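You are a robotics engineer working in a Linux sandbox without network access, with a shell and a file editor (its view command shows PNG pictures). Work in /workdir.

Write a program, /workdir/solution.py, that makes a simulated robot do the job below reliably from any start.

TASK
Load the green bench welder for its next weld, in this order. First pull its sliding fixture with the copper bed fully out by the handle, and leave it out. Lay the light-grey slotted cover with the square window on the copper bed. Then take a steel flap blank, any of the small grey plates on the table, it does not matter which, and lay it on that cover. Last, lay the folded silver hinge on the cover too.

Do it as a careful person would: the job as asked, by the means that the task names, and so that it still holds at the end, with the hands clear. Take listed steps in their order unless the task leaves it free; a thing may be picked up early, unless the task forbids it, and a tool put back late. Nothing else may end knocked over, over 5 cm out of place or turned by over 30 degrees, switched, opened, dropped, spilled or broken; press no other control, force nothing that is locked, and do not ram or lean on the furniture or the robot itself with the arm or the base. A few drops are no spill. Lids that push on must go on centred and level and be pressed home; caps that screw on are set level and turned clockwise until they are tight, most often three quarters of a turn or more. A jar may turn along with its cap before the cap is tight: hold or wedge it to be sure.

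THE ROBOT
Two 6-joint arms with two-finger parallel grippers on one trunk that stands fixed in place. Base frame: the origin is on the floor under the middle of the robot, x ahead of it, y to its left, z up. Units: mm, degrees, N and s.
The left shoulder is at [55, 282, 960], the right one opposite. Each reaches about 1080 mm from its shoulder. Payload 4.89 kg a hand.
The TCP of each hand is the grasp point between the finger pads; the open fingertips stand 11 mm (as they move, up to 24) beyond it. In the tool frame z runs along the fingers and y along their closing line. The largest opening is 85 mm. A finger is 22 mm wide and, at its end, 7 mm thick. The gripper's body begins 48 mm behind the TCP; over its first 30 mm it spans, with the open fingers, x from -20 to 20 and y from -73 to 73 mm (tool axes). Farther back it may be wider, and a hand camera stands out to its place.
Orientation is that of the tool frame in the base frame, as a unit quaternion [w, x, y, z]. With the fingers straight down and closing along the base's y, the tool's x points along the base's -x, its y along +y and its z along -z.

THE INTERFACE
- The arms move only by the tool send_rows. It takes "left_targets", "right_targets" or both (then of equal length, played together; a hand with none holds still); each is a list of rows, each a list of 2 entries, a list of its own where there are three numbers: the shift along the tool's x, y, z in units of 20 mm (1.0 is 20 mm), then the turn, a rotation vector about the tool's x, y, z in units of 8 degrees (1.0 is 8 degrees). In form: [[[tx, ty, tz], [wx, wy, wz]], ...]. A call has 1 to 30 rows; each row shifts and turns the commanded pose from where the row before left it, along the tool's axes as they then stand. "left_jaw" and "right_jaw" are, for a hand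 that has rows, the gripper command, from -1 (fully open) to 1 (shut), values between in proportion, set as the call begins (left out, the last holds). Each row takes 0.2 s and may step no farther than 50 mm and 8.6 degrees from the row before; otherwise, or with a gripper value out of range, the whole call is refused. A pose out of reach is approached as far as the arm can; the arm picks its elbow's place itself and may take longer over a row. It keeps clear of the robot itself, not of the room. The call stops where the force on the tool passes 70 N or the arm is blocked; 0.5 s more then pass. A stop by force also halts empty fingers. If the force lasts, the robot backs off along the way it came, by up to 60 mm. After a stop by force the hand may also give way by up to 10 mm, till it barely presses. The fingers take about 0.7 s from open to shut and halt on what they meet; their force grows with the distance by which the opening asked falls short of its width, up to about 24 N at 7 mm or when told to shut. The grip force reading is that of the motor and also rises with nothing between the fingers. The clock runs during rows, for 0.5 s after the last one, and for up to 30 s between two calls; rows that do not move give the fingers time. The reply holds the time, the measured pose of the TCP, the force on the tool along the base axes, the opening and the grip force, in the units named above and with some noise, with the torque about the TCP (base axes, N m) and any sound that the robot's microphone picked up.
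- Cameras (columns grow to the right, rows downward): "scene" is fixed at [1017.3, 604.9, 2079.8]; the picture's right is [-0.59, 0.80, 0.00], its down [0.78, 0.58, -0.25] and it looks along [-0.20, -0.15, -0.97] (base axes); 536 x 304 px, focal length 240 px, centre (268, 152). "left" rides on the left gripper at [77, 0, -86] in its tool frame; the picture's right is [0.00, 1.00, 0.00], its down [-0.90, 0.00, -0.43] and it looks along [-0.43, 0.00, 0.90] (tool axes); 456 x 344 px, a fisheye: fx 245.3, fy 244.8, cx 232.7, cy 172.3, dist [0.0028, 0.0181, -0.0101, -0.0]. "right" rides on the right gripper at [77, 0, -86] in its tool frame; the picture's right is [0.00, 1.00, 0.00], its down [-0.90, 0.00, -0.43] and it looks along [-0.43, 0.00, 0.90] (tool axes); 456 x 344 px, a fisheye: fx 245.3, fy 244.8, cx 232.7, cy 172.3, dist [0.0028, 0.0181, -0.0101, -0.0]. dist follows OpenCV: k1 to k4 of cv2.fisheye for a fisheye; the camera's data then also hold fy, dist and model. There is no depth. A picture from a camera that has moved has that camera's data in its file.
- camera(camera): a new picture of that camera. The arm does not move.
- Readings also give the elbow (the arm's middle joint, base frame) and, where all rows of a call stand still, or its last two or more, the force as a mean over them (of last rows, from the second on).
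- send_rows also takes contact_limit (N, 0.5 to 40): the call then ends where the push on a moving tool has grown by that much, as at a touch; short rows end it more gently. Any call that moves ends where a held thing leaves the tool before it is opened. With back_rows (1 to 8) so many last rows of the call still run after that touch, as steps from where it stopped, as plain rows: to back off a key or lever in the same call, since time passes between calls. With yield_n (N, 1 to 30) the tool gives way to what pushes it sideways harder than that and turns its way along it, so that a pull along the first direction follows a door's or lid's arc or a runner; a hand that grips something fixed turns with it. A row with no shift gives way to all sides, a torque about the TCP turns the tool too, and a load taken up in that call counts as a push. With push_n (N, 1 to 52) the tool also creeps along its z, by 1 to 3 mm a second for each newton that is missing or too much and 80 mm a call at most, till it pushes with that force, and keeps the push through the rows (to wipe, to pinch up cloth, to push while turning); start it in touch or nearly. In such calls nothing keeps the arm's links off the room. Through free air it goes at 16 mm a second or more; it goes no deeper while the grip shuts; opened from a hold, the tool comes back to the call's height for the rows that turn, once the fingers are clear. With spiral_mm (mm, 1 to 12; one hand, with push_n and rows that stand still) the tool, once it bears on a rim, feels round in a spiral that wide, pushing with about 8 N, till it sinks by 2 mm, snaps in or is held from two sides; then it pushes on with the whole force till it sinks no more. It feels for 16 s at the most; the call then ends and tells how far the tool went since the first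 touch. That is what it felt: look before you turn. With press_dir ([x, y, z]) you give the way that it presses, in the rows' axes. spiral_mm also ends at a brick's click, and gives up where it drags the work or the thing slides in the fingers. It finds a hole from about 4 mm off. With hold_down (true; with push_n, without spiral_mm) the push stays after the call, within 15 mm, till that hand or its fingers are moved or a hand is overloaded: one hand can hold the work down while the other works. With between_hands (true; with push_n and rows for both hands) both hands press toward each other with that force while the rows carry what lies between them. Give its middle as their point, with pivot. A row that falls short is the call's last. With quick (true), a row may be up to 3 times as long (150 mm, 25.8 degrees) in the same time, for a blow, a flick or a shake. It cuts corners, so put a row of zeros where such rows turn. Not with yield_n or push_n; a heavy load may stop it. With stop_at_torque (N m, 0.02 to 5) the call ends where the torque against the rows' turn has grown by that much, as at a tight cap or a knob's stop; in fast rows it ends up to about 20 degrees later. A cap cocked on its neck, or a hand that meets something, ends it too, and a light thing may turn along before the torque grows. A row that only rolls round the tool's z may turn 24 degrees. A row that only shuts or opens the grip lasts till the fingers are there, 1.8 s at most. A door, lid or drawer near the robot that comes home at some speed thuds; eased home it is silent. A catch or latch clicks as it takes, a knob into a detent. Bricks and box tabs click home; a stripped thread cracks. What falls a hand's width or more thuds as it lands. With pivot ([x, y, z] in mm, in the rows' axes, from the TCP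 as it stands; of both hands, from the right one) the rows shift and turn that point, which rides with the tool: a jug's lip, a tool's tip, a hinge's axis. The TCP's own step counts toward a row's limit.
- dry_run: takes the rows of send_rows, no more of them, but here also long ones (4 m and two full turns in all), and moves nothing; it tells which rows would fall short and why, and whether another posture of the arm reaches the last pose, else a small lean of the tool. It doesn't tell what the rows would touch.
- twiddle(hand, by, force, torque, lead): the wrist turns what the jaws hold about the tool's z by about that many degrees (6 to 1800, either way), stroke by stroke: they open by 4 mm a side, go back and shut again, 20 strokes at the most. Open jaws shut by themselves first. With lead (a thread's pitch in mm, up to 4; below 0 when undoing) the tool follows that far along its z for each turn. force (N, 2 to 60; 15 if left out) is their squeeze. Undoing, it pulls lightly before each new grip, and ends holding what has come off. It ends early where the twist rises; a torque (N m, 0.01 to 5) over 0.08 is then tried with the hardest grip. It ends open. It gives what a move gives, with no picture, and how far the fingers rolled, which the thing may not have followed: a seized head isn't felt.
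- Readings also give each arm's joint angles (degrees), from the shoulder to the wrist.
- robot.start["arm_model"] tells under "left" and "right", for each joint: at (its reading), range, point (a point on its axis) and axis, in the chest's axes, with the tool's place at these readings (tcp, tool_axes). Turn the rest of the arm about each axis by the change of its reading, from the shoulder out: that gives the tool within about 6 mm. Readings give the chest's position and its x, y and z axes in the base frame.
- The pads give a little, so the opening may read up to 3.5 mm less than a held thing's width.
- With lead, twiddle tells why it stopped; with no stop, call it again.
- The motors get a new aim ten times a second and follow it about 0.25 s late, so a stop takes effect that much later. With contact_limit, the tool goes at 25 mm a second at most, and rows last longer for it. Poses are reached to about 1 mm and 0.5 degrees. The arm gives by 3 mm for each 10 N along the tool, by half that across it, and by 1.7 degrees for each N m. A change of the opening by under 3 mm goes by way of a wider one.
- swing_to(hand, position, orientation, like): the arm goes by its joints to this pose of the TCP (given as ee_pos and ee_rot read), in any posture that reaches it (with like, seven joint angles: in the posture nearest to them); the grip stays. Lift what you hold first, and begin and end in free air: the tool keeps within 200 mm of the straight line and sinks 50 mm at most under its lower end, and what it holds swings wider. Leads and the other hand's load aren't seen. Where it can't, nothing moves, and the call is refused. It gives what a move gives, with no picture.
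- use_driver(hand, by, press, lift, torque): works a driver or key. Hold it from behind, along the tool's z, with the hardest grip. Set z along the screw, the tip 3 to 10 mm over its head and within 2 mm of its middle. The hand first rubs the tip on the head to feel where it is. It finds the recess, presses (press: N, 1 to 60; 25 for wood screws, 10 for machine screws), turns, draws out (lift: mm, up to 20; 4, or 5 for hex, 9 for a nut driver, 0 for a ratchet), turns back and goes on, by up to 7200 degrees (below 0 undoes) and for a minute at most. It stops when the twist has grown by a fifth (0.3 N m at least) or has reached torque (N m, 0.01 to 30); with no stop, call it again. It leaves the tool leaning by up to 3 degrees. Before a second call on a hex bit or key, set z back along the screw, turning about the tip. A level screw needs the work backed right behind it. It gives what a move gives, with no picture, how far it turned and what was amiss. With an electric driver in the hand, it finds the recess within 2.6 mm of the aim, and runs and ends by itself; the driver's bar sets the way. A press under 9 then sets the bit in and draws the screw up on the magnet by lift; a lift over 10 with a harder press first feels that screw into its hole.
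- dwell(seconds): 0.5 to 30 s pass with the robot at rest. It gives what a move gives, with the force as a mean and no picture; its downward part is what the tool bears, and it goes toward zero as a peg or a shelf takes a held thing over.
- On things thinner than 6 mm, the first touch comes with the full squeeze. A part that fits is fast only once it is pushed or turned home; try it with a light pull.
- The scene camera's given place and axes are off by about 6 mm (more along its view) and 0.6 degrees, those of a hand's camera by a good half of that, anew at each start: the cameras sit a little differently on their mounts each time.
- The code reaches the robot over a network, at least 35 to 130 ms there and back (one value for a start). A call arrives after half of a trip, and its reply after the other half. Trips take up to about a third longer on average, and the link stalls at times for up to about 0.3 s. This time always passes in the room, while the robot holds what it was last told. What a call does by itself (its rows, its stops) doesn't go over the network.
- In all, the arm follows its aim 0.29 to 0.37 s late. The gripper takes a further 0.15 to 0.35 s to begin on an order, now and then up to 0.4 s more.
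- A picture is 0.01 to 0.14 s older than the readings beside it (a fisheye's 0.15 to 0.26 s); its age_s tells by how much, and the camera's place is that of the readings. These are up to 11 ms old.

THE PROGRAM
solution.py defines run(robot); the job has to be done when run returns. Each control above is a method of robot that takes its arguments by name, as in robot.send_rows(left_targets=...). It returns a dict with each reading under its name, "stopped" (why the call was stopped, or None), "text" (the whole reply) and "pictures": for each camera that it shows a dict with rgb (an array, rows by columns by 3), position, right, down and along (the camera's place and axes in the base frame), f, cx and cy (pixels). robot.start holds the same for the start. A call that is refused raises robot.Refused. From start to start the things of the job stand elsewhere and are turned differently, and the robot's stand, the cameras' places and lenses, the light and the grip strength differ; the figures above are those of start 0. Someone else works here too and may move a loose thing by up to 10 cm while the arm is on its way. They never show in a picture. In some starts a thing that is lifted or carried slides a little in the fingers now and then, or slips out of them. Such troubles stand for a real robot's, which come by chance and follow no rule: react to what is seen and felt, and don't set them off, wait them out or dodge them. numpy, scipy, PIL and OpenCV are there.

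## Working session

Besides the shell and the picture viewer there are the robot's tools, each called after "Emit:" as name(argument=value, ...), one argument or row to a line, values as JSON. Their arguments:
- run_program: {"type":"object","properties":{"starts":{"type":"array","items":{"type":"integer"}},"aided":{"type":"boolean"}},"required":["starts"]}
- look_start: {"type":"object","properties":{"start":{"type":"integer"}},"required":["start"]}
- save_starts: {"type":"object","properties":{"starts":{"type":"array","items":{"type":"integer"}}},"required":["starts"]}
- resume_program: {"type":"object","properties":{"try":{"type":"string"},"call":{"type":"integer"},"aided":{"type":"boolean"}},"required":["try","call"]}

Start 0 reads:
time_s: 0.0
left_ee_pos: [564.2, 266.3, 952.2]
left_ee_rot: [0.0, 0.0, 1.0, 0.0]
left_force: [-1.0, 0.8, -0.2]
left_wrist_torque: [0.01, 0.01, 0.01]
left_grip_width: 85.0
left_grasp_force: 0.0
left_joint angles: [2.2, 8.7, 0.0, 109.6, 118.3, 90.0, 2.2]
left_elbow: [124.6, 408.8, 1383.2]
right_ee_pos: [547.3, -121.5, 944.8]
right_ee_rot: [0.0, 0.0, 1.0, 0.0]
right_force: [0.5, 0.1, -0.8]
right_wrist_torque: [0.0, -0.02, 0.0]
right_grip_width: 85.2
right_grasp_force: 0.1
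right_joint angles: [17.9, 14.9, 0.0, 103.1, 118.0, 90.0, 18.0]
right_elbow: [159.4, -379.7, 1370.8]
chest position: [0.0, -0.1, 960.0]
chest axes: [[1.0, -0.0002, 0.0], [0.0002, 1.0, 0.0], [0.0, 0.0, 1.0]]
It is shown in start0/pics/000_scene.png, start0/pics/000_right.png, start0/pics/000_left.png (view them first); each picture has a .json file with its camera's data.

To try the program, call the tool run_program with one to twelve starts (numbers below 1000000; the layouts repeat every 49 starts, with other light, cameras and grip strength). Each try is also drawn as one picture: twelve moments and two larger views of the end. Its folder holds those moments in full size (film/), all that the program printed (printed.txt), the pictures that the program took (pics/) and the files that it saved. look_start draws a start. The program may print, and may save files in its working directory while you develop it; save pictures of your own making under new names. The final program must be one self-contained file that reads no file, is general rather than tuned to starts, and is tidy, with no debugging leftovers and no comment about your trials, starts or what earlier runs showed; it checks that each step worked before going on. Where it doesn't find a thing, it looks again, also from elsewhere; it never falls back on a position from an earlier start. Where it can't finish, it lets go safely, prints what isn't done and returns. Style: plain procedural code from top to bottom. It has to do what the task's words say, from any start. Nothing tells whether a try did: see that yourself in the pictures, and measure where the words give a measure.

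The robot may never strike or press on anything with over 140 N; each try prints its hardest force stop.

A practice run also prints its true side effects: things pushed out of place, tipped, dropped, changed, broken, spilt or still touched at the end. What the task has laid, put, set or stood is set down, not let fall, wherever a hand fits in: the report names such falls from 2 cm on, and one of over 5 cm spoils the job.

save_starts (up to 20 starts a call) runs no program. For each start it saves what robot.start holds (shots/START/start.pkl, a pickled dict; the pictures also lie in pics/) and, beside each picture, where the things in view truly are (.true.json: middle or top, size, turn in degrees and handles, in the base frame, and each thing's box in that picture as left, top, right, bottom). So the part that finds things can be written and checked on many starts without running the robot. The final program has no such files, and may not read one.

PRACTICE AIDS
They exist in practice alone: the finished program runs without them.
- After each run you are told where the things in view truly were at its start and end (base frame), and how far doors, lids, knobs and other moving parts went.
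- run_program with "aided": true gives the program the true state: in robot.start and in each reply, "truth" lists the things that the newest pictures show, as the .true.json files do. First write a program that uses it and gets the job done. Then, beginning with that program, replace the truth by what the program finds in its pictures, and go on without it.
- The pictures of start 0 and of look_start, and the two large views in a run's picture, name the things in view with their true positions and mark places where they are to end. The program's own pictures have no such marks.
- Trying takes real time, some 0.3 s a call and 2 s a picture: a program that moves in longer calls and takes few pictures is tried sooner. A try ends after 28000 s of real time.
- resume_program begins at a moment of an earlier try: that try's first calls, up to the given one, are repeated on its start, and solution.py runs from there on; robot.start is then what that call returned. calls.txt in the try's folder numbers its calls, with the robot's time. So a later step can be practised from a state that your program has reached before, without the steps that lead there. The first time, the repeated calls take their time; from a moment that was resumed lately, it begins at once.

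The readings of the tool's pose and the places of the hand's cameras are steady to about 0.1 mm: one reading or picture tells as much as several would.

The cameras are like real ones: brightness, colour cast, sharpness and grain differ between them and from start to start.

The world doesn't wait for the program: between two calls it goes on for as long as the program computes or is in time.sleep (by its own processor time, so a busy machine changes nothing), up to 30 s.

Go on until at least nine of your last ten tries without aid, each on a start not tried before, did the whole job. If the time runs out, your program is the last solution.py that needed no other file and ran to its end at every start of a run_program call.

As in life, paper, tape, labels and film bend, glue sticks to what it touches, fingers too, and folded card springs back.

```bash
cd /workdir; ls -laR . | head -50; for f in start0/pics/*.json; do echo $f; cat $f; echo; done; nproc; python3 -V; python3 -c "import cv2, scipy, numpy; print(cv2.__version__, scipy.__version__, numpy.__version__)"
```

```text
.:
total 16
drwxr-xr-x  4 agent agent 4096 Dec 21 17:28 .
drwxr-xr-x 22 root  root  4096 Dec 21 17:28 ..
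drwxr-xr-x  2 agent agent 4096 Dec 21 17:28 pics
drwxr-xr-x  3 agent agent 4096 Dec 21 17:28 start0

./pics:
total 8
drwxr-xr-x 2 agent agent 4096 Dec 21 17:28 .
drwxr-xr-x 4 agent agent 4096 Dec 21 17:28 ..

./start0:
total 12
drwxr-xr-x 3 agent agent 4096 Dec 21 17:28 .
drwxr-xr-x 4 agent agent 4096 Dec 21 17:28 ..
drwxr-xr-x 2 agent agent 4096 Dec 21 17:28 pics

./start0/pics:
total 756
drwxr-xr-x 2 agent agent   4096 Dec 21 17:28 .
drwxr-xr-x 3 agent agent   4096 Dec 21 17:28 ..
-rw-r--r-- 1 agent agent    267 Jan  1  1970 000_left.json
-rw-r--r-- 1 agent agent 210963 Jan  1  1970 000_left.png
-rw-r--r-- 1 agent agent    266 Jan  1  1970 000_right.json
-rw-r--r-- 1 agent agent 231483 Jan  1  1970 000_right.png
-rw-r--r-- 1 agent agent    197 Jan  1  1970 000_scene.json
-rw-r--r-- 1 agent agent 304125 Jan  1  1970 000_scene.png
start0/pics/000_left.json
{"position": [487.9, 265.9, 1037.8], "right": [0.0006, 1.0, -0.0019], "down": [0.9028, 0.0004, 0.4302], "along": [0.4302, -0.002, -0.9028], "f": 245.3, "cx": 232.7, "cy": 172.3, "fy": 244.8, "dist": [0.0028, 0.0181, -0.0101, -0.0], "model": "fisheye", "age_s": 0.212}
start0/pics/000_right.json
{"position": [471.0, -121.7, 1031.7], "right": [0.0011, 1.0, -0.0015], "down": [0.9028, -0.0004, 0.43], "along": [0.43, -0.0018, -0.9028], "f": 245.3, "cx": 232.7, "cy": 172.3, "fy": 244.8, "dist": [0.0028, 0.0181, -0.0101, -0.0], "model": "fisheye", "age_s": 0.184}
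start0/pics/000_scene.json
{"position": [1017.3, 604.9, 2079.8], "right": [-0.5939, 0.8046, 0.0], "down": [0.7794, 0.5753, -0.2481], "along": [-0.1996, -0.1473, -0.9687], "f": 240.0, "cx": 268.0, "cy": 152.0, "age_s": 0.032}
2
Python 3.13.15
4.12.0 1.16.1 2.3.5
```

View /workdir/start0/pics/000_scene.png

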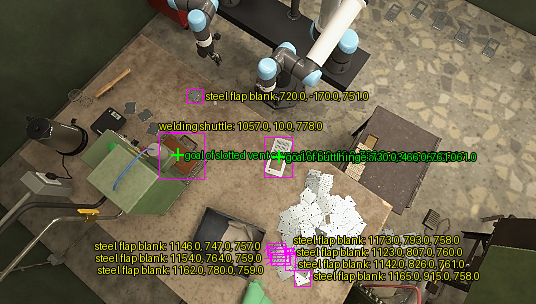

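View /workdir/start0/pics/000_right.png

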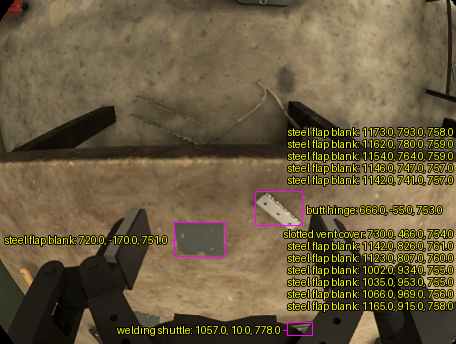

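View /workdir/start0/pics/000_left.png

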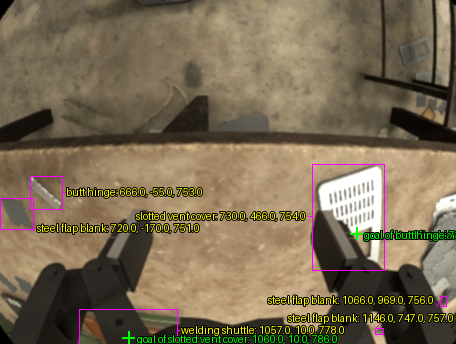

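Emit:
save_starts(
  starts=[0,1,2,3,4,5,6,7,8,9,10,11,12,13,14,15,16,17,18,19],
)

```text
shots/0: start.pkl, pics/000_scene.true.json, pics/000_right.true.json, pics/000_left.true.json
shots/1: start.pkl, pics/000_scene.true.json, pics/000_right.true.json, pics/000_left.true.json
shots/2: start.pkl, pics/000_scene.true.json, pics/000_right.true.json, pics/000_left.true.json
shots/3: start.pkl, pics/000_scene.true.json, pics/000_right.true.json, pics/000_left.true.json
shots/4: start.pkl, pics/000_scene.true.json, pics/000_right.true.json, pics/000_left.true.json
shots/5: start.pkl, pics/000_scene.true.json, pics/000_right.true.json, pics/000_left.true.json
shots/6: start.pkl, pics/000_scene.true.json, pics/000_right.true.json, pics/000_left.true.json
shots/7: start.pkl, pics/000_scene.true.json, pics/000_right.true.json, pics/000_left.true.json
shots/8: start.pkl, pics/000_scene.true.json, pics/000_right.true.json, pics/000_left.true.json
shots/9: start.pkl, pics/000_scene.true.json, pics/000_right.true.json, pics/000_left.true.json
shots/10: start.pkl, pics/000_scene.true.json, pics/000_right.true.json, pics/000_left.true.json
shots/11: start.pkl, pics/000_scene.true.json, pics/000_right.true.json, pics/000_left.true.json
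shots/12: start.pkl, pics/000_scene.true.json, pics/000_right.true.json, pics/000_left.true.json
shots/13: start.pkl, pics/000_scene.true.json, pics/000_right.true.json, pics/000_left.true.json
shots/14: start.pkl, pics/000_scene.true.json, pics/000_right.true.json, pics/000_left.true.json
shots/15: start.pkl, pics/000_scene.true.json, pics/000_right.true.json, pics/000_left.true.json
shots/16: start.pkl, pics/000_scene.true.json, pics/000_right.true.json, pics/000_left.true.json
shots/17: start.pkl, pics/000_scene.true.json, pics/000_right.true.json, pics/000_left.true.json
shots/18: start.pkl, pics/000_scene.true.json, pics/000_right.true.json, pics/000_left.true.json
shots/19: start.pkl, pics/000_scene.true.json, pics/000_right.true.json, pics/000_left.true.json
```

Emit:
look_start(
  start=1,
)

```text
time_s: 0.0
left_ee_pos: [638.4, 386.5, 970.7]
left_ee_rot: [0.0, 0.0, 1.0, 0.0]
left_force: [0.6, 0.4, 0.3]
left_wrist_torque: [-0.01, 0.0, -0.03]
left_grip_width: 85.3
left_grasp_force: 0.1
left_joint angles: [-10.1, 14.3, 0.0, 99.6, 113.9, 90.0, -10.1]
left_elbow: [164.1, 430.8, 1371.4]
right_ee_pos: [684.1, -277.3, 1007.9]
right_ee_rot: [0.0, 0.0, 1.0, 0.0]
right_force: [-0.5, -1.4, -0.5]
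right_wrist_torque: [-0.02, 0.04, -0.05]
right_grip_width: 85.2
right_grasp_force: 0.1
right_joint angles: [0.8, 20.6, 0.0, 85.4, 106.0, 90.0, 0.8]
right_elbow: [207.6, -410.5, 1359.1]
chest position: [0.1, 0.2, 960.0]
chest axes: [[1.0, -0.0002, 0.0], [0.0002, 1.0, 0.0], [0.0, 0.0, 1.0]]
pictures: runs/002_start1/pics/000_scene.png, runs/002_start1/pics/000_right.png, runs/002_start1/pics/000_left.png
```

```bash
cd /workdir; ls shots/0 shots/0/pics; for c in scene right left; do cat shots/0/pics/000_$c.true.json; echo; done; python3 -c "
import pickle
d=pickle.load(open('shots/0/start.pkl','rb'))
for k,v in d.items():
    if k=='pictures':
        for c,p in v.items(): print(c,{a:(b if a!='rgb' else b.shape) for a,b in p.items()})
    else: print(k,repr(v))
"
```

```text
shots/0:
pics
start.pkl

shots/0/pics:
000_left.json
000_left.png
000_left.true.json
000_right.json
000_right.png
000_right.true.json
000_scene.json
000_scene.png
000_scene.true.json
{"time_s": 0.0, "things": [{"name": "welding shuttle", "centre": [1057.0, 10.0, 778.0], "handles": [[950.0, 10.0, 777.0]], "moves": "slides", "axis": [-1.0, 0.0, 0.0], "now": 0.0, "shut_open": [0.0, 105.0], "box": [159, 133, 204, 179]}, {"name": "slotted vent cover", "centre": [730.0, 466.0, 754.0], "size": [105.0, 220.0, 8.0], "yaw": 108.0, "tilt": 0, "foot_top_z": [750.0, 758.0], "box": [264, 137, 292, 177]}, {"name": "welding nest", "top": [1060.0, 10.0, 786.0], "size": [223.0, 108.0], "yaw": -90.0}, {"name": "steel flap blank", "centre": [720.0, -170.0, 751.0], "size": [66.0, 74.0, 1.0], "yaw": 0.0, "tilt": 0, "foot_top_z": [750.0, 751.0], "box": [187, 89, 202, 103]}, {"name": "butt hinge", "centre": [666.0, -55.0, 753.0], "size": [22.0, 75.0, 5.0], "yaw": 137.0, "tilt": 0, "foot_top_z": [750.0, 755.0]}, {"name": "steel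 flap blank", "centre": [1002.0, 934.0, 755.0], "size": [66.0, 74.0, 1.0], "yaw": -73.0, "tilt": 6, "foot_top_z": [751.0, 760.0]}, {"name": "steel flap blank", "centre": [1035.0, 953.0, 755.0], "size": [66.0, 74.0, 1.0], "yaw": -57.0, "tilt": 6, "foot_top_z": [750.0, 759.0]}, {"name": "steel flap blank", "centre": [1066.0, 969.0, 756.0], "size": [66.0, 74.0, 1.0], "yaw": -64.0, "tilt": 5, "foot_top_z": [752.0, 760.0]}, {"name": "steel flap blank", "centre": [1165.0, 915.0, 758.0], "size": [66.0, 74.0, 1.0], "yaw": -33.0, "tilt": 3, "foot_top_z": [755.0, 761.0], "box": [294, 270, 310, 286]}, {"name": "steel flap blank", "centre": [1123.0, 807.0, 760.0], "size": [66.0, 74.0, 1.0], "yaw": -71.0, "tilt": 8, "foot_top_z": [753.0, 768.0], "box": [284, 248, 293, 254]}, {"name": "steel flap blank", "centre": [1142.0, 826.0, 761.0], "size": [66.0, 74.0, 1.0], "yaw": -66.0, "tilt": 9, "foot_top_z": [753.0, 769.0], "box": [285, 252, 295, 270]}, {"name": "steel flap blank", "centre": [1142.0, 741.0, 757.0], "size": [66.0, 74.0, 1.0], "yaw": -112.0, "tilt": 9, "foot_top_z": [750.0, 763.0]}, {"name": "steel flap blank", "centre": [1146.0, 747.0, 757.0], "size": [66.0, 74.0, 1.0], "yaw": -106.0, "tilt": 9, "foot_top_z": [750.0, 764.0], "box": [267, 243, 285, 255]}, {"name": "steel flap blank", "centre": [1154.0, 764.0, 759.0], "size": [66.0, 74.0, 1.0], "yaw": -107.0, "tilt": 10, "foot_top_z": [751.0, 767.0], "box": [268, 246, 286, 258]}, {"name": "steel flap blank", "centre": [1162.0, 780.0, 759.0], "size": [66.0, 74.0, 1.0], "yaw": -90.0, "tilt": 10, "foot_top_z": [752.0, 766.0], "box": [270, 249, 289, 262]}, {"name": "steel flap blank", "centre": [1173.0, 793.0, 758.0], "size": [66.0, 74.0, 1.0], "yaw": -90.0, "tilt": 10, "foot_top_z": [751.0, 765.0], "box": [271, 253, 290, 265]}]}
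{"time_s": 0.0, "things": [{"name": "welding shuttle", "centre": [1057.0, 10.0, 778.0], "handles": [[950.0, 10.0, 777.0]], "moves": "slides", "axis": [-1.0, 0.0, 0.0], "now": 0.0, "shut_open": [0.0, 105.0], "box": [287, 322, 312, 335]}, {"name": "slotted vent cover", "centre": [730.0, 466.0, 754.0], "size": [105.0, 220.0, 8.0], "yaw": 108.0, "tilt": 0, "foot_top_z": [750.0, 758.0], "box": [458, 175, 504, 261]}, {"name": "welding nest", "top": [1060.0, 10.0, 786.0], "size": [223.0, 108.0], "yaw": -90.0}, {"name": "steel flap blank", "centre": [720.0, -170.0, 751.0], "size": [66.0, 74.0, 1.0], "yaw": 0.0, "tilt": 0, "foot_top_z": [750.0, 751.0], "box": [174, 222, 225, 256]}, {"name": "butt hinge", "centre": [666.0, -55.0, 753.0], "size": [22.0, 75.0, 5.0], "yaw": 137.0, "tilt": 0, "foot_top_z": [750.0, 755.0], "box": [255, 191, 302, 225]}, {"name": "steel flap blank", "centre": [1002.0, 934.0, 755.0], "size": [66.0, 74.0, 1.0], "yaw": -73.0, "tilt": 6, "foot_top_z": [751.0, 760.0], "box": [499, 269, 503, 275]}, {"name": "steel flap blank", "centre": [1035.0, 953.0, 755.0], "size": [66.0, 74.0, 1.0], "yaw": -57.0, "tilt": 6, "foot_top_z": [750.0, 759.0], "box": [497, 271, 503, 279]}, {"name": "steel flap blank", "centre": [1066.0, 969.0, 756.0], "size": [66.0, 74.0, 1.0], "yaw": -64.0, "tilt": 5, "foot_top_z": [752.0, 760.0], "box": [495, 274, 502, 284]}, {"name": "steel flap blank", "centre": [1165.0, 915.0, 758.0], "size": [66.0, 74.0, 1.0], "yaw": -33.0, "tilt": 3, "foot_top_z": [755.0, 761.0], "box": [478, 291, 491, 303]}, {"name": "steel flap blank", "centre": [1123.0, 807.0, 760.0], "size": [66.0, 74.0, 1.0], "yaw": -71.0, "tilt": 8, "foot_top_z": [753.0, 768.0], "box": [473, 290, 485, 298]}, {"name": "steel flap blank", "centre": [1142.0, 826.0, 761.0], "size": [66.0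, 74.0, 1.0], "yaw": -66.0, "tilt": 9, "foot_top_z": [753.0, 769.0], "box": [474, 292, 484, 302]}, {"name": "steel flap blank", "centre": [1142.0, 741.0, 757.0], "size": [66.0, 74.0, 1.0], "yaw": -112.0, "tilt": 9, "foot_top_z": [750.0, 763.0], "box": [459, 295, 475, 306]}, {"name": "steel flap blank", "centre": [1146.0, 747.0, 757.0], "size": [66.0, 74.0, 1.0], "yaw": -106.0, "tilt": 9, "foot_top_z": [750.0, 764.0], "box": [459, 296, 476, 308]}, {"name": "steel flap blank", "centre": [1154.0, 764.0, 759.0], "size": [66.0, 74.0, 1.0], "yaw": -107.0, "tilt": 10, "foot_top_z": [751.0, 767.0], "box": [460, 296, 477, 309]}, {"name": "steel flap blank", "centre": [1162.0, 780.0, 759.0], "size": [66.0, 74.0, 1.0], "yaw": -90.0, "tilt": 10, "foot_top_z": [752.0, 766.0], "box": [461, 297, 478, 309]}, {"name": "steel flap blank", "centre": [1173.0, 793.0, 758.0], "size": [66.0, 74.0, 1.0], "yaw": -90.0, "tilt": 10, "foot_top_z": [751.0, 765.0], "box": [461, 297, 479, 310]}]}
{"time_s": 0.0, "things": [{"name": "welding shuttle", "centre": [1057.0, 10.0, 778.0], "handles": [[950.0, 10.0, 777.0]], "moves": "slides", "axis": [-1.0, 0.0, 0.0], "now": 0.0, "shut_open": [0.0, 105.0], "box": [79, 309, 177, 355]}, {"name": "slotted vent cover", "centre": [730.0, 466.0, 754.0], "size": [105.0, 220.0, 8.0], "yaw": 108.0, "tilt": 0, "foot_top_z": [750.0, 758.0], "box": [312, 164, 384, 270]}, {"name": "welding nest", "top": [1060.0, 10.0, 786.0], "size": [223.0, 108.0], "yaw": -90.0}, {"name": "steel flap blank", "centre": [720.0, -170.0, 751.0], "size": [66.0, 74.0, 1.0], "yaw": 0.0, "tilt": 0, "foot_top_z": [750.0, 751.0], "box": [0, 198, 33, 229]}, {"name": "butt hinge", "centre": [666.0, -55.0, 753.0], "size": [22.0, 75.0, 5.0], "yaw": 137.0, "tilt": 0, "foot_top_z": [750.0, 755.0], "box":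 [30, 176, 62, 209]}, {"name": "steel flap blank", "centre": [1002.0, 934.0, 755.0], "size": [66.0, 74.0, 1.0], "yaw": -73.0, "tilt": 6, "foot_top_z": [751.0, 760.0]}, {"name": "steel flap blank", "centre": [1035.0, 953.0, 755.0], "size": [66.0, 74.0, 1.0], "yaw": -57.0, "tilt": 6, "foot_top_z": [750.0, 759.0]}, {"name": "steel flap blank", "centre": [1066.0, 969.0, 756.0], "size": [66.0, 74.0, 1.0], "yaw": -64.0, "tilt": 5, "foot_top_z": [752.0, 760.0], "box": [440, 296, 446, 306]}, {"name": "steel flap blank", "centre": [1165.0, 915.0, 758.0], "size": [66.0, 74.0, 1.0], "yaw": -33.0, "tilt": 3, "foot_top_z": [755.0, 761.0]}, {"name": "steel flap blank", "centre": [1123.0, 807.0, 760.0], "size": [66.0, 74.0, 1.0], "yaw": -71.0, "tilt": 8, "foot_top_z": [753.0, 768.0]}, {"name": "steel flap blank", "centre": [1142.0, 826.0, 761.0], "size": [66.0, 74.0, 1.0], "yaw": -66.0, "tilt": 9, "foot_top_z": [753.0, 769.0]}, {"name": "steel flap blank", "centre": [1142.0, 741.0, 757.0], "size": [66.0, 74.0, 1.0], "yaw": -112.0, "tilt": 9, "foot_top_z": [750.0, 763.0]}, {"name": "steel flap blank", "centre": [1146.0, 747.0, 757.0], "size": [66.0, 74.0, 1.0], "yaw": -106.0, "tilt": 9, "foot_top_z": [750.0, 764.0], "box": [375, 328, 383, 334]}, {"name": "steel flap blank", "centre": [1154.0, 764.0, 759.0], "size": [66.0, 74.0, 1.0], "yaw": -107.0, "tilt": 10, "foot_top_z": [751.0, 767.0]}, {"name": "steel flap blank", "centre": [1162.0, 780.0, 759.0], "size": [66.0, 74.0, 1.0], "yaw": -90.0, "tilt": 10, "foot_top_z": [752.0, 766.0]}, {"name": "steel flap blank", "centre": [1173.0, 793.0, 758.0], "size": [66.0, 74.0, 1.0], "yaw": -90.0, "tilt": 10, "foot_top_z": [751.0, 765.0]}]}
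stopped None
text 'time_s: 0.0\nleft_ee_pos: [564.2, 266.3, 952.2]\nleft_ee_rot: [0.0, 0.0, 1.0, 0.0]\nleft_force: [-1.0, 0.8, -0.2]\nleft_wrist_torque: [0.01, 0.01, 0.01]\nleft_grip_width: 85.0\nleft_grasp_force: 0.0\nleft_joint angles: [2.2, 8.7, 0.0, 109.6, 118.3, 90.0, 2.2]\nleft_elbow: [124.6, 408.8, 1383.2]\nright_ee_pos: [547.3, -121.5, 944.8]\nright_ee_rot: [0.0, 0.0, 1.0, 0.0]\nright_force: [0.5, 0.1, -0.8]\nright_wrist_torque: [0.0, -0.02, 0.0]\nright_grip_width: 85.2\nright_grasp_force: 0.1\nright_joint angles: [17.9, 14.9, 0.0, 103.1, 118.0, 90.0, 18.0]\nright_elbow: [159.4, -379.7, 1370.8]\nchest position: [0.0, -0.1, 960.0]\nchest axes: [[1.0, -0.0002, 0.0], [0.0002, 1.0, 0.0], [0.0, 0.0, 1.0]]'
time_s 0.0
left_ee_pos [564.2, 266.3, 952.2]
left_ee_rot [0.0, 0.0, 1.0, 0.0]
left_force [-1.0, 0.8, -0.2]
left_wrist_torque [0.01, 0.01, 0.01]
left_grip_width 85.0
left_grasp_force 0.0
left_joint angles [2.2, 8.7, 0.0, 109.6, 118.3, 90.0, 2.2]
left_elbow [124.6, 408.8, 1383.2]
right_ee_pos [547.3, -121.5, 944.8]
right_ee_rot [0.0, 0.0, 1.0, 0.0]
right_force [0.5, 0.1, -0.8]
right_wrist_torque [0.0, -0.02, 0.0]
right_grip_width 85.2
right_grasp_force 0.1
right_joint angles [17.9, 14.9, 0.0, 103.1, 118.0, 90.0, 18.0]
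right_elbow [159.4, -379.7, 1370.8]
chest position [0.0, -0.1, 960.0]
chest axes [[1.0, -0.0002, 0.0], [0.0002, 1.0, 0.0], [0.0, 0.0, 1.0]]
scene {'position': array([1017.3,  604.9, 2079.8]), 'right': array([-0.5939,  0.8046,  0.    ]), 'down': array([ 0.7794,  0.5753, -0.2481]), 'along': array([-0.1996, -0.1473, -0.9687]), 'f': 240.0, 'cx': 268.0, 'cy': 152.0, 'age_s': 0.032, 'rgb': (304, 536, 3)}
right {'position': array([ 471. , -121.7, 1031.7]), 'right': array([ 0.0011,  1.    , -0.0015]), 'down': array([ 9.028e-01, -4.000e-04,  4.300e-01]), 'along': array([ 0.43  , -0.0018, -0.9028]), 'f': 245.3, 'cx': 232.7, 'cy': 172.3, 'fy': 244.8, 'dist': array([ 0.0028,  0.0181, -0.0101, -0.    ]), 'model': 'fisheye', 'age_s': 0.184, 'rgb': (344, 456, 3)}
left {'position': array([ 487.9,  265.9, 1037.8]), 'right': array([ 6.0e-04,  1.0e+00, -1.9e-03]), 'down': array([9.028e-01, 4.000e-04, 4.302e-01]), 'along': array([ 0.4302, -0.002 , -0.9028]), 'f': 245.3, 'cx': 232.7, 'cy': 172.3, 'fy': 244.8, 'dist': array([ 0.0028,  0.0181, -0.0101, -0.    ]), 'model': 'fisheye', 'age_s': 0.212, 'rgb': (344, 456, 3)}
arm_model {'left': {'at': [2.2, 8.72, 0.0, 109.58, 118.32, 89.98, 2.2], 'range': [[-170.0, 170.0], [-95.0, 112.0], [0.0, 0.0], [2.0, 164.0], [-66.0, 273.0], [-170.0, 170.0], [-175.0, 175.0]], 'point': [[60.0, 420.0, 0.0], [54.7, 282.1, 0.0], [54.7, 282.1, 0.0], [124.1, 410.5, 420.1], [469.0, 397.3, 234.2], [464.2, 270.4, 234.2], [564.1, 266.5, 134.3]], 'axis': [[0.0, 0.0, -1.0], [0.0384, 0.9993, 0.0], [0.0, 0.0, 0.0], [0.0384, 0.9993, 0.0], [-0.0384, -0.9993, 0.0], [0.9993, -0.0384, 0.0003], [-0.0003, 0.0003, 1.0]], 'slides': [False, False, False, False, False, False, False], 'tcp': [564.2, 266.5, -7.8], 'tool_axes': [[-1.0, 0.0, -0.0003], [0.0, 1.0, -0.0003], [0.0003, -0.0003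, -1.0]]}, 'right': {'at': [17.94, 14.92, 0.0, 103.07, 118.0, 90.0, 17.96], 'range': [[-170.0, 170.0], [-95.0, 112.0], [0.0, 0.0], [2.0, 164.0], [-66.0, 273.0], [-170.0, 170.0], [-175.0, 175.0]], 'point': [[60.0, -420.0, 0.0], [17.5, -288.7, 0.0], [17.5, -288.7, 0.0], [161.9, -379.6, 410.7], [491.3, -273.0, 226.7], [452.1, -152.2, 226.7], [547.3, -121.4, 126.7]], 'axis': [[0.0, 0.0, 1.0], [-0.308, 0.9514, 0.0], [0.0, 0.0, 0.0], [-0.308, 0.9514, 0.0], [0.308, -0.9514, 0.0], [-0.9514, -0.308, -0.0002], [0.0002, 0.0001, -1.0]], 'slides': [False, False, False, False, False, False, False], 'tcp': [547.3, -121.4, -15.3], 'tool_axes': [[-1.0, 0.0003, -0.0002], [0.0003, 1.0, 0.0001], [0.0002, 0.0001, -1.0]]}}
```

Emit:
save_starts(
  starts=[20,21,22,23,24,25,26,27,28,29,30,31,32,33,34],
)

```text
shots/20: start.pkl, pics/000_scene.true.json, pics/000_right.true.json, pics/000_left.true.json
shots/21: start.pkl, pics/000_scene.true.json, pics/000_right.true.json, pics/000_left.true.json
shots/22: start.pkl, pics/000_scene.true.json, pics/000_right.true.json, pics/000_left.true.json
shots/23: start.pkl, pics/000_scene.true.json, pics/000_right.true.json, pics/000_left.true.json
shots/24: start.pkl, pics/000_scene.true.json, pics/000_right.true.json, pics/000_left.true.json
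shots/25: start.pkl, pics/000_scene.true.json, pics/000_right.true.json, pics/000_left.true.json
shots/26: start.pkl, pics/000_scene.true.json, pics/000_right.true.json, pics/000_left.true.json
shots/27: start.pkl, pics/000_scene.true.json, pics/000_right.true.json, pics/000_left.true.json
shots/28: start.pkl, pics/000_scene.true.json, pics/000_right.true.json, pics/000_left.true.json
shots/29: start.pkl, pics/000_scene.true.json, pics/000_right.true.json, pics/000_left.true.json
shots/30: start.pkl, pics/000_scene.true.json, pics/000_right.true.json, pics/000_left.true.json
shots/31: start.pkl, pics/000_scene.true.json, pics/000_right.true.json, pics/000_left.true.json
shots/32: start.pkl, pics/000_scene.true.json, pics/000_right.true.json, pics/000_left.true.json
shots/33: start.pkl, pics/000_scene.true.json, pics/000_right.true.json, pics/000_left.true.json
shots/34: start.pkl, pics/000_scene.true.json, pics/000_right.true.json, pics/000_left.true.json
```

```bash
cd /workdir; mkdir -p dev; cat > dev/tab.py <<'E'
import json,pickle
for s in range(35):
    d=pickle.load(open(f'shots/{s}/start.pkl','rb'))
    seen={}
    for c in ['scene','left','right']:
        for t in json.load(open(f'shots/{s}/pics/000_{c}.true.json'))['things']:
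            seen[(t['name'],str(t.get('centre',t.get('top'))))]=t
    o=f'{s:2d} '
    for (n,c),t in seen.items():
        if n=='welding shuttle': o+=f"SH {t['handles'][0]} ax{t['axis'][:2]} {t['now']} {t['shut_open']} | "
    for (n,c),t in seen.items():
        if n=='slotted vent cover': o+=f"CV {c} {t['yaw']} | "
    for (n,c),t in seen.items():
        if n=='butt hinge': o+=f"HG {c} {t['yaw']} | "
    for (n,c),t in seen.items():
        if n=='steel flap blank' and t['tilt']<1: o+=f"FL {c} {t['yaw']} | "
    print(o.replace('.0',''), set(n for n,c in seen)-{'welding shuttle','slotted vent cover','butt hinge','steel flap blank','welding nest'})
    print('      ',d['left_ee_pos'],d['right_ee_pos'],d['pictures']['scene']['position'],d['pictures']['scene']['f'],d['pictures']['left']['f'],d['chest position'])
E
python3 dev/tab.py
python3 -c "
import pickle,cv2,numpy as np
for s in (0,1):
    d=pickle.load(open(f'shots/{s}/start.pkl','rb'))
    cv2.imwrite(f'dev/sc{s}.png',cv2.resize(d['pictures']['scene']['rgb'][...,::-1],None,fx=3,fy=3,interpolation=cv2.INTER_CUBIC))
"
```

```text
 0 SH [950, 10, 777] ax[-1, 0] 0 [0, 105] | CV [730, 466, 754] 108 | HG [666, -55, 753] 137 | FL [720, -170, 751] 0 |  set()
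       [564.2, 266.3, 952.2] [547.3, -121.5, 944.8] [1017.3  604.9 2079.8] 240.0 245.3 [0.0, -0.1, 960.0]
 1 SH [950, -90, 777] ax[-1, 0] 0 [0, 105] | CV [742, 393, 754] 169 | HG [640, 19, 753] -135 | FL [720, -270, 751] 0 |  set()
       [638.4, 386.5, 970.7] [684.1, -277.3, 1007.9] [ 972.8  417.9 2072.1] 251.4 245.3 [0.1, 0.2, 960.0]
 2 SH [950, -90, 777] ax[-1, 0] 0 [0, 105] | CV [719, 289, 754] 85 | HG [716, 13, 753] 12 | FL [720, -270, 751] 0 |  set()
       [580.9, 291.8, 1035.8] [594.1, -212.1, 991.2] [ 793.7  191.3 2119.4] 234.1 245.3 [0.1, -0.0, 959.9]
 3 SH [1000, -40, 777] ax[-1, 0] 0 [0, 105] | CV [796, 135, 754] 84 | HG [681, -102, 753] 161 | FL [770, -220, 751] 0 |  set()
       [664.5, 245.2, 1019.1] [673.9, -246.7, 1018.7] [ 868.7  445.9 2098.4] 209.4 245.3 [-0.0, -0.0, 960.1]
 4 SH [950, -90, 777] ax[-1, 0] 0 [0, 105] | CV [809, 358, 754] -140 | HG [762, 11, 753] -115 | FL [720, -270, 751] 0 |  set()
       [527.1, 191.1, 1001.5] [568.2, -267.7, 970.2] [ 856.3  711.4 2042.1] 231.5 245.3 [0.1, 0.0, 960.0]
 5 SH [950, 10, 777] ax[-1, 0] 0 [0, 105] | CV [811, 500, 754] 136 | HG [813, 141, 753] 14 | FL [720, -170, 751] 0 |  set()
       [618.1, 455.8, 1022.9] [553.7, -85.9, 949.3] [ 967.8  275.4 2121.4] 339.5 245.3 [0.1, -0.2, 960.0]
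 6 SH [900, -90, 777] ax[-1, 0] 0 [0, 105] | CV [609, 239, 754] -23 | HG [616, -161, 753] 59 | FL [670, -270, 751] 0 |  set()
       [688.1, 297.0, 1018.7] [543.9, -257.2, 1020.6] [ 634.8  230.6 2103.1] 340.2 245.3 [-0.1, 0.1, 960.0]
 7 SH [900, -40, 777] ax[-1, 0] 0 [0, 105] | CV [618, 260, 754] 33 | HG [620, -74, 753] 2 | FL [670, -220, 751] 0 |  set()
       [701.2, 305.3, 1017.2] [671.6, -197.9, 993.1] [ 791.   209.  2112.9] 335.4 245.3 [0.0, -0.1, 960.2]
 8 SH [950, 10, 777] ax[-1, 0] 0 [0, 105] | CV [721, 159, 754] -87 | HG [691, -28, 753] 75 | FL [720, -170, 751] 0 |  set()
       [558.9, 222.3, 958.4] [534.5, -267.8, 971.8] [1011.4  756.3 2047.8] 231.5 245.3 [-0.0, 0.1, 960.2]
 9 SH [950, -40, 777] ax[-1, 0] 0 [0, 105] | CV [647, 403, 754] 166 | HG [784, -92, 753] 149 | FL [720, -220, 751] 0 |  set()
       [662.2, 268.6, 1015.9] [725.1, -229.8, 947.5] [ 809.2  545.8 2103.7] 208.1 245.3 [0.2, -0.1, 960.1]
10 SH [950, -40, 777] ax[-1, 0] 0 [0, 105] | CV [742, 341, 754] 109 | HG [797, 42, 753] -59 | FL [720, -220, 751] 0 |  set()
       [645.0, 306.1, 939.5] [627.9, -156.8, 992.8] [ 663.3  707.2 2044.4] 268.0 245.3 [-0.0, 0.0, 959.9]
11 SH [1000, -40, 777] ax[-1, 0] 0 [0, 105] | CV [808, 182, 754] -159 | HG [843, -6, 753] 158 | FL [770, -220, 751] 0 |  set()
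       [645.0, 310.1, 963.1] [596.9, -208.7, 1044.0] [ 780.9  298.8 2116.8] 258.9 245.3 [0.1, -0.1, 959.9]
12 SH [1000, -40, 777] ax[-1, 0] 0 [0, 105] | CV [715, 437, 754] -166 | FL [770, -220, 751] 0 |  set()
       [540.7, 243.7, 1006.4] [543.4, -137.4, 1017.9] [ 847.9  433.7 2113.1] 211.1 245.3 [-0.0, 0.1, 960.0]
13 SH [950, -40, 777] ax[-1, 0] 0 [0, 105] | CV [778, 457, 754] -70 | HG [793, -185, 753] -22 | FL [720, -220, 751] 0 |  set()
       [709.8, 299.7, 984.9] [603.1, -262.3, 1037.4] [ 744.6  324.8 2106.2] 274.4 245.3 [-0.0, 0.1, 960.1]
14 SH [950, -90, 777] ax[-1, 0] 0 [0, 105] | CV [836, 237, 754] 68 | HG [653, -161, 753] 15 | FL [720, -270, 751] 0 |  set()
       [658.9, 201.9, 1024.2] [602.1, -215.8, 948.1] [1004.4  441.1 2086.8] 252.1 245.3 [0.1, -0.2, 959.8]
15 SH [950, -40, 777] ax[-1, 0] 0 [0, 105] | CV [822, 97, 754] -11 | HG [725, -105, 753] 127 | FL [720, -220, 751] 0 |  set()
       [650.9, 216.9, 1007.5] [523.7, -287.6, 1001.0] [ 773.3  684.5 2066.5] 244.3 245.3 [-0.1, -0.0, 960.0]
16 SH [900, -90, 777] ax[-1, 0] 0 [0, 105] | CV [677, 264, 754] 175 | HG [786, 156, 753] 98 | FL [670, -270, 751] 0 |  set()
       [577.4, 309.8, 953.3] [719.8, -245.3, 957.2] [1005.   688.5 2037.3] 227.7 245.3 [0.1, 0.1, 960.1]
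17 SH [950, -40, 777] ax[-1, 0] 0 [0, 105] | CV [826, 189, 754] -96 | HG [799, 47, 753] 72 | FL [720, -220, 751] 0 |  set()
       [529.9, 182.8, 1038.8] [629.1, -295.8, 992.3] [ 748.   238.1 2117.4] 364.9 245.3 [0.0, -0.2, 960.0]
18 SH [1000, -40, 777] ax[-1, 0] 0 [0, 105] | CV [831, 343, 754] 52 | HG [708, -59, 753] 115 | FL [770, -220, 751] 0 |  set()
       [522.4, 203.4, 983.1] [617.0, -193.5, 1027.9] [ 980.1  148.6 2095. ] 369.8 245.3 [-0.1, -0.1, 960.1]
19 SH [1000, -40, 777] ax[-1, 0] 0 [0, 105] | CV [792, 190, 754] 73 | HG [733, -60, 753] -69 | FL [770, -220, 751] 0 |  set()
       [650.1, 252.2, 1042.7] [620.4, -236.8, 1039.9] [ 964.8  526.1 2098. ] 233.1 245.3 [-0.0, 0.0, 959.9]
20 SH [950, -40, 777] ax[-1, 0] 0 [0, 105] | CV [690, 432, 754] 125 | HG [688, 139, 753] 67 | FL [720, -220, 751] 0 |  set()
       [506.8, 338.7, 1021.3] [545.9, -127.9, 1010.5] [ 860.6  586.4 2090.1] 214.8 245.3 [-0.1, -0.1, 959.9]
21 SH [950, -40, 777] ax[-1, 0] 0 [0, 105] | CV [733, 287, 754] -53 | HG [716, 53, 753] 157 | FL [720, -220, 751] 0 |  set()
       [644.4, 311.0, 986.4] [620.6, -180.0, 1023.9] [ 863.7  610.5 2089.4] 233.8 245.3 [0.0, 0.1, 960.1]
22 SH [950, -40, 777] ax[-1, 0] 0 [0, 105] | CV [784, 293, 754] 0 | HG [661, 145, 753] 109 | FL [720, -220, 751] 0 |  set()
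       [636.2, 299.8, 981.2] [637.2, -234.8, 937.1] [ 754.8  557.9 2086.3] 242.5 245.3 [0.1, 0.1, 960.0]
23 SH [1000, -40, 777] ax[-1, 0] 0 [0, 105] | CV [709, 335, 754] -174 | HG [841, -57, 753] 43 | FL [770, -220, 751] 0 |  set()
       [595.6, 239.4, 987.7] [697.1, -316.7, 977.5] [1072.1  682.8 2060.5] 225.5 245.3 [-0.0, 0.1, 959.9]
24 SH [950, 10, 777] ax[-1, 0] 0 [0, 105] | CV [821, 330, 754] 149 | HG [692, 159, 753] 10 | FL [720, -170, 751] 0 |  set()
       [560.0, 387.3, 943.7] [707.8, -269.4, 939.9] [ 834.4  651.9 2088.5] 219.0 245.3 [-0.0, 0.0, 960.0]
25 SH [900, -90, 777] ax[-1, 0] 0 [0, 105] | CV [636, 362, 754] 135 | HG [729, -35, 753] 105 | FL [670, -270, 751] 0 |  set()
       [542.8, 250.6, 969.9] [654.3, -287.7, 1032.8] [ 587.4  353.  2100.7] 236.5 245.3 [0.0, -0.2, 959.9]
26 SH [900, -40, 777] ax[-1, 0] 0 [0, 105] | CV [738, 269, 754] 37 | HG [777, -55, 753] 69 | FL [670, -220, 751] 0 |  set()
       [653.2, 248.2, 975.2] [651.1, -304.4, 972.0] [ 584.5  432.6 2098.7] 220.2 245.3 [0.0, -0.1, 959.8]
27 SH [900, -40, 777] ax[-1, 0] 0 [0, 105] | CV [593, 406, 754] -179 | HG [581, -101, 753] 97 | FL [670, -220, 751] 0 |  set()
       [711.9, 287.9, 994.3] [727.3, -285.4, 946.9] [ 777.9  758.1 2025.1] 215.6 245.3 [0.1, 0.0, 960.0]
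28 SH [950, -40, 777] ax[-1, 0] 0 [0, 105] | CV [736, 191, 754] -74 | HG [650, -64, 753] -50 | FL [720, -220, 751] 0 |  set()
       [655.9, 282.5, 973.3] [581.3, -308.5, 973.3] [ 639.4  630.9 2053.7] 249.5 245.3 [0.1, 0.1, 960.1]
29 SH [950, -40, 777] ax[-1, 0] 0 [0, 105] | CV [720, 314, 754] -131 | HG [617, 132, 753] -98 | FL [720, -220, 751] 0 |  set()
       [540.5, 328.7, 990.9] [724.7, -315.8, 995.1] [ 749.4  253.6 2100.6] 367.9 245.3 [-0.1, -0.0, 960.1]
30 SH [1000, -90, 777] ax[-1, 0] 0 [0, 105] | CV [750, 332, 754] 63 | HG [799, -85, 753] 5 | FL [770, -270, 751] 0 |  set()
       [723.2, 280.1, 957.0] [665.3, -270.5, 973.9] [ 890.5  528.4 2096.2] 218.7 245.3 [-0.0, -0.2, 960.3]
31 SH [1000, -40, 777] ax[-1, 0] 0 [0, 105] | CV [759, 375, 754] 42 | HG [657, -121, 753] 3 | FL [770, -220, 751] 0 |  set()
       [580.6, 334.2, 965.4] [727.1, -266.4, 961.2] [ 913.5  658.8 2052.3] 212.6 245.3 [0.1, -0.1, 959.9]
32 SH [950, 10, 777] ax[-1, 0] 0 [0, 105] | CV [688, 515, 754] 117 | HG [624, -46, 753] -165 | FL [720, -170, 751] 0 |  set()
       [494.8, 373.3, 978.2] [673.3, -239.2, 975.9] [ 933.9  599.4 2061.6] 213.1 245.3 [-0.1, 0.0, 960.1]
33 SH [950, -40, 777] ax[-1, 0] 0 [0, 105] | CV [688, 227, 754] -56 | HG [685, -3, 753] -29 | FL [720, -220, 751] 0 |  set()
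       [539.8, 286.0, 950.0] [538.2, -156.3, 1009.2] [ 726.7  403.9 2109.5] 261.3 245.3 [0.1, 0.1, 959.9]
34 SH [950, -40, 777] ax[-1, 0] 0 [0, 105] | CV [716, 246, 754] 54 | HG [797, 54, 753] -10 | FL [720, -220, 751] 0 |  set()
       [526.8, 191.4, 1033.4] [692.4, -201.8, 996.3] [ 724.3  258.3 2116. ] 270.0 245.3 [0.1, 0.2, 960.1]
```

View /workdir/dev/sc0.png

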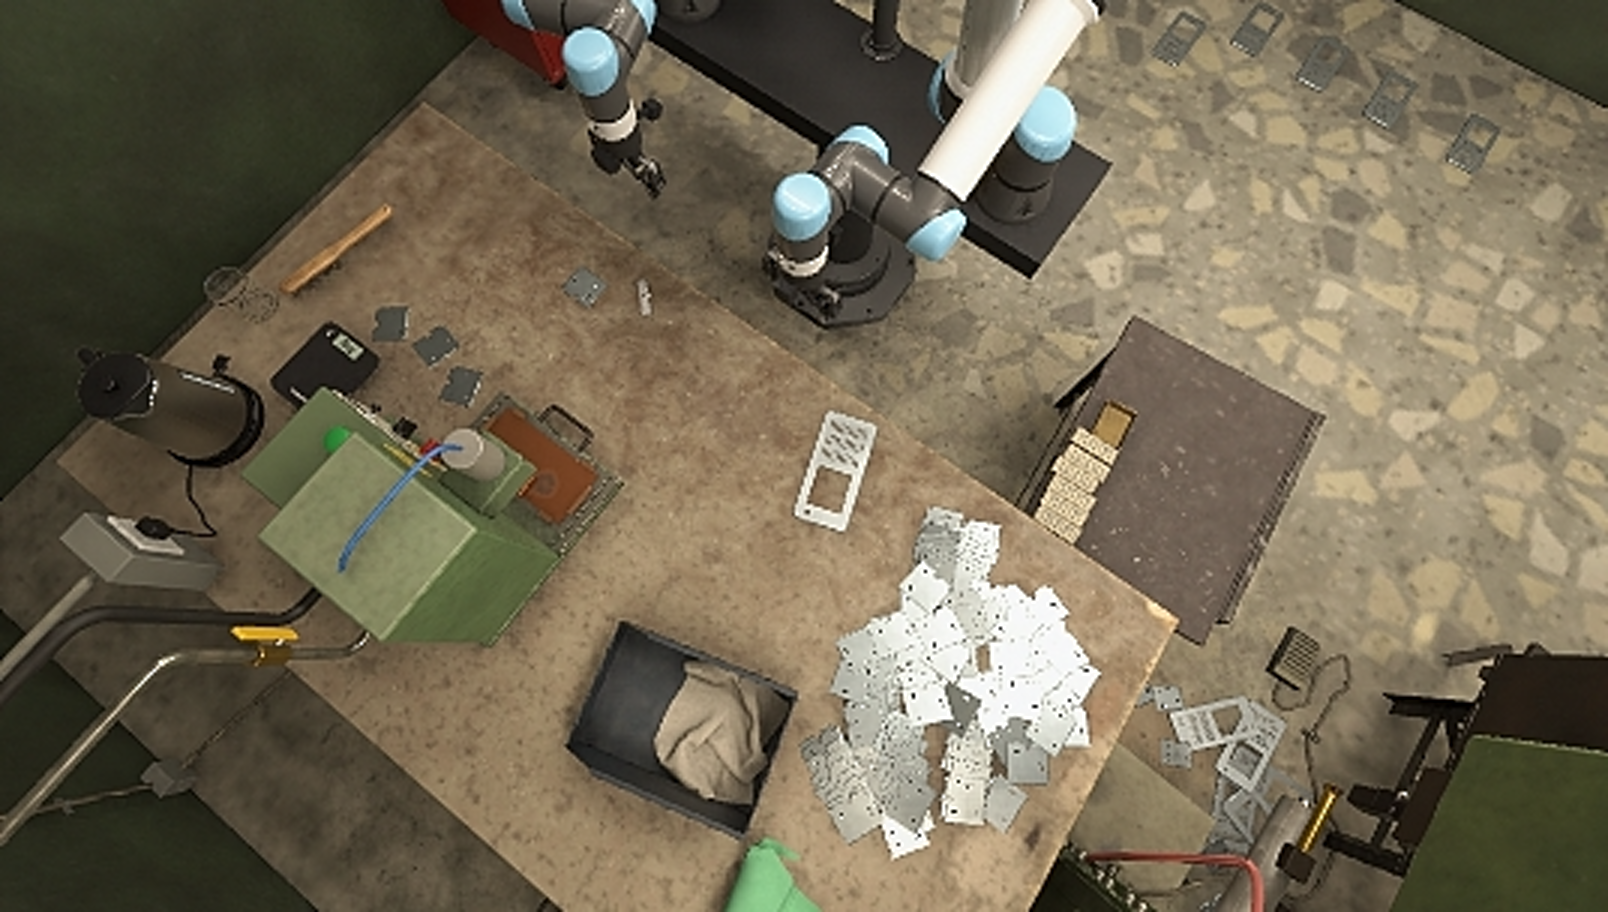

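```bash
cd /workdir; cat > dev/mont.py <<'E'
import pickle,cv2,numpy as np,sys
cam=sys.argv[1]; ss=[int(a) for a in sys.argv[3:]]; cols=int(sys.argv[2])
ims=[]
for s in ss:
    d=pickle.load(open(f'shots/{s}/start.pkl','rb'))
    im=d['pictures'][cam]['rgb'][...,::-1].copy()
    cv2.putText(im,str(s),(5,20),0,0.7,(0,255,255),2)
    ims.append(im)
while len(ims)%cols: ims.append(ims[0]*0)
cv2.imwrite(f'dev/m_{cam}.png',np.vstack([np.hstack(ims[i:i+cols]) for i in range(0,len(ims),cols)]))
E
python3 dev/mont.py scene 3 1 2 3 4 5 6 7 8 9 10 11 12; python3 dev/mont.py right 4 1 2 3 4 5 6 7 8 9 10 11 12
```

```text
(no output)
```

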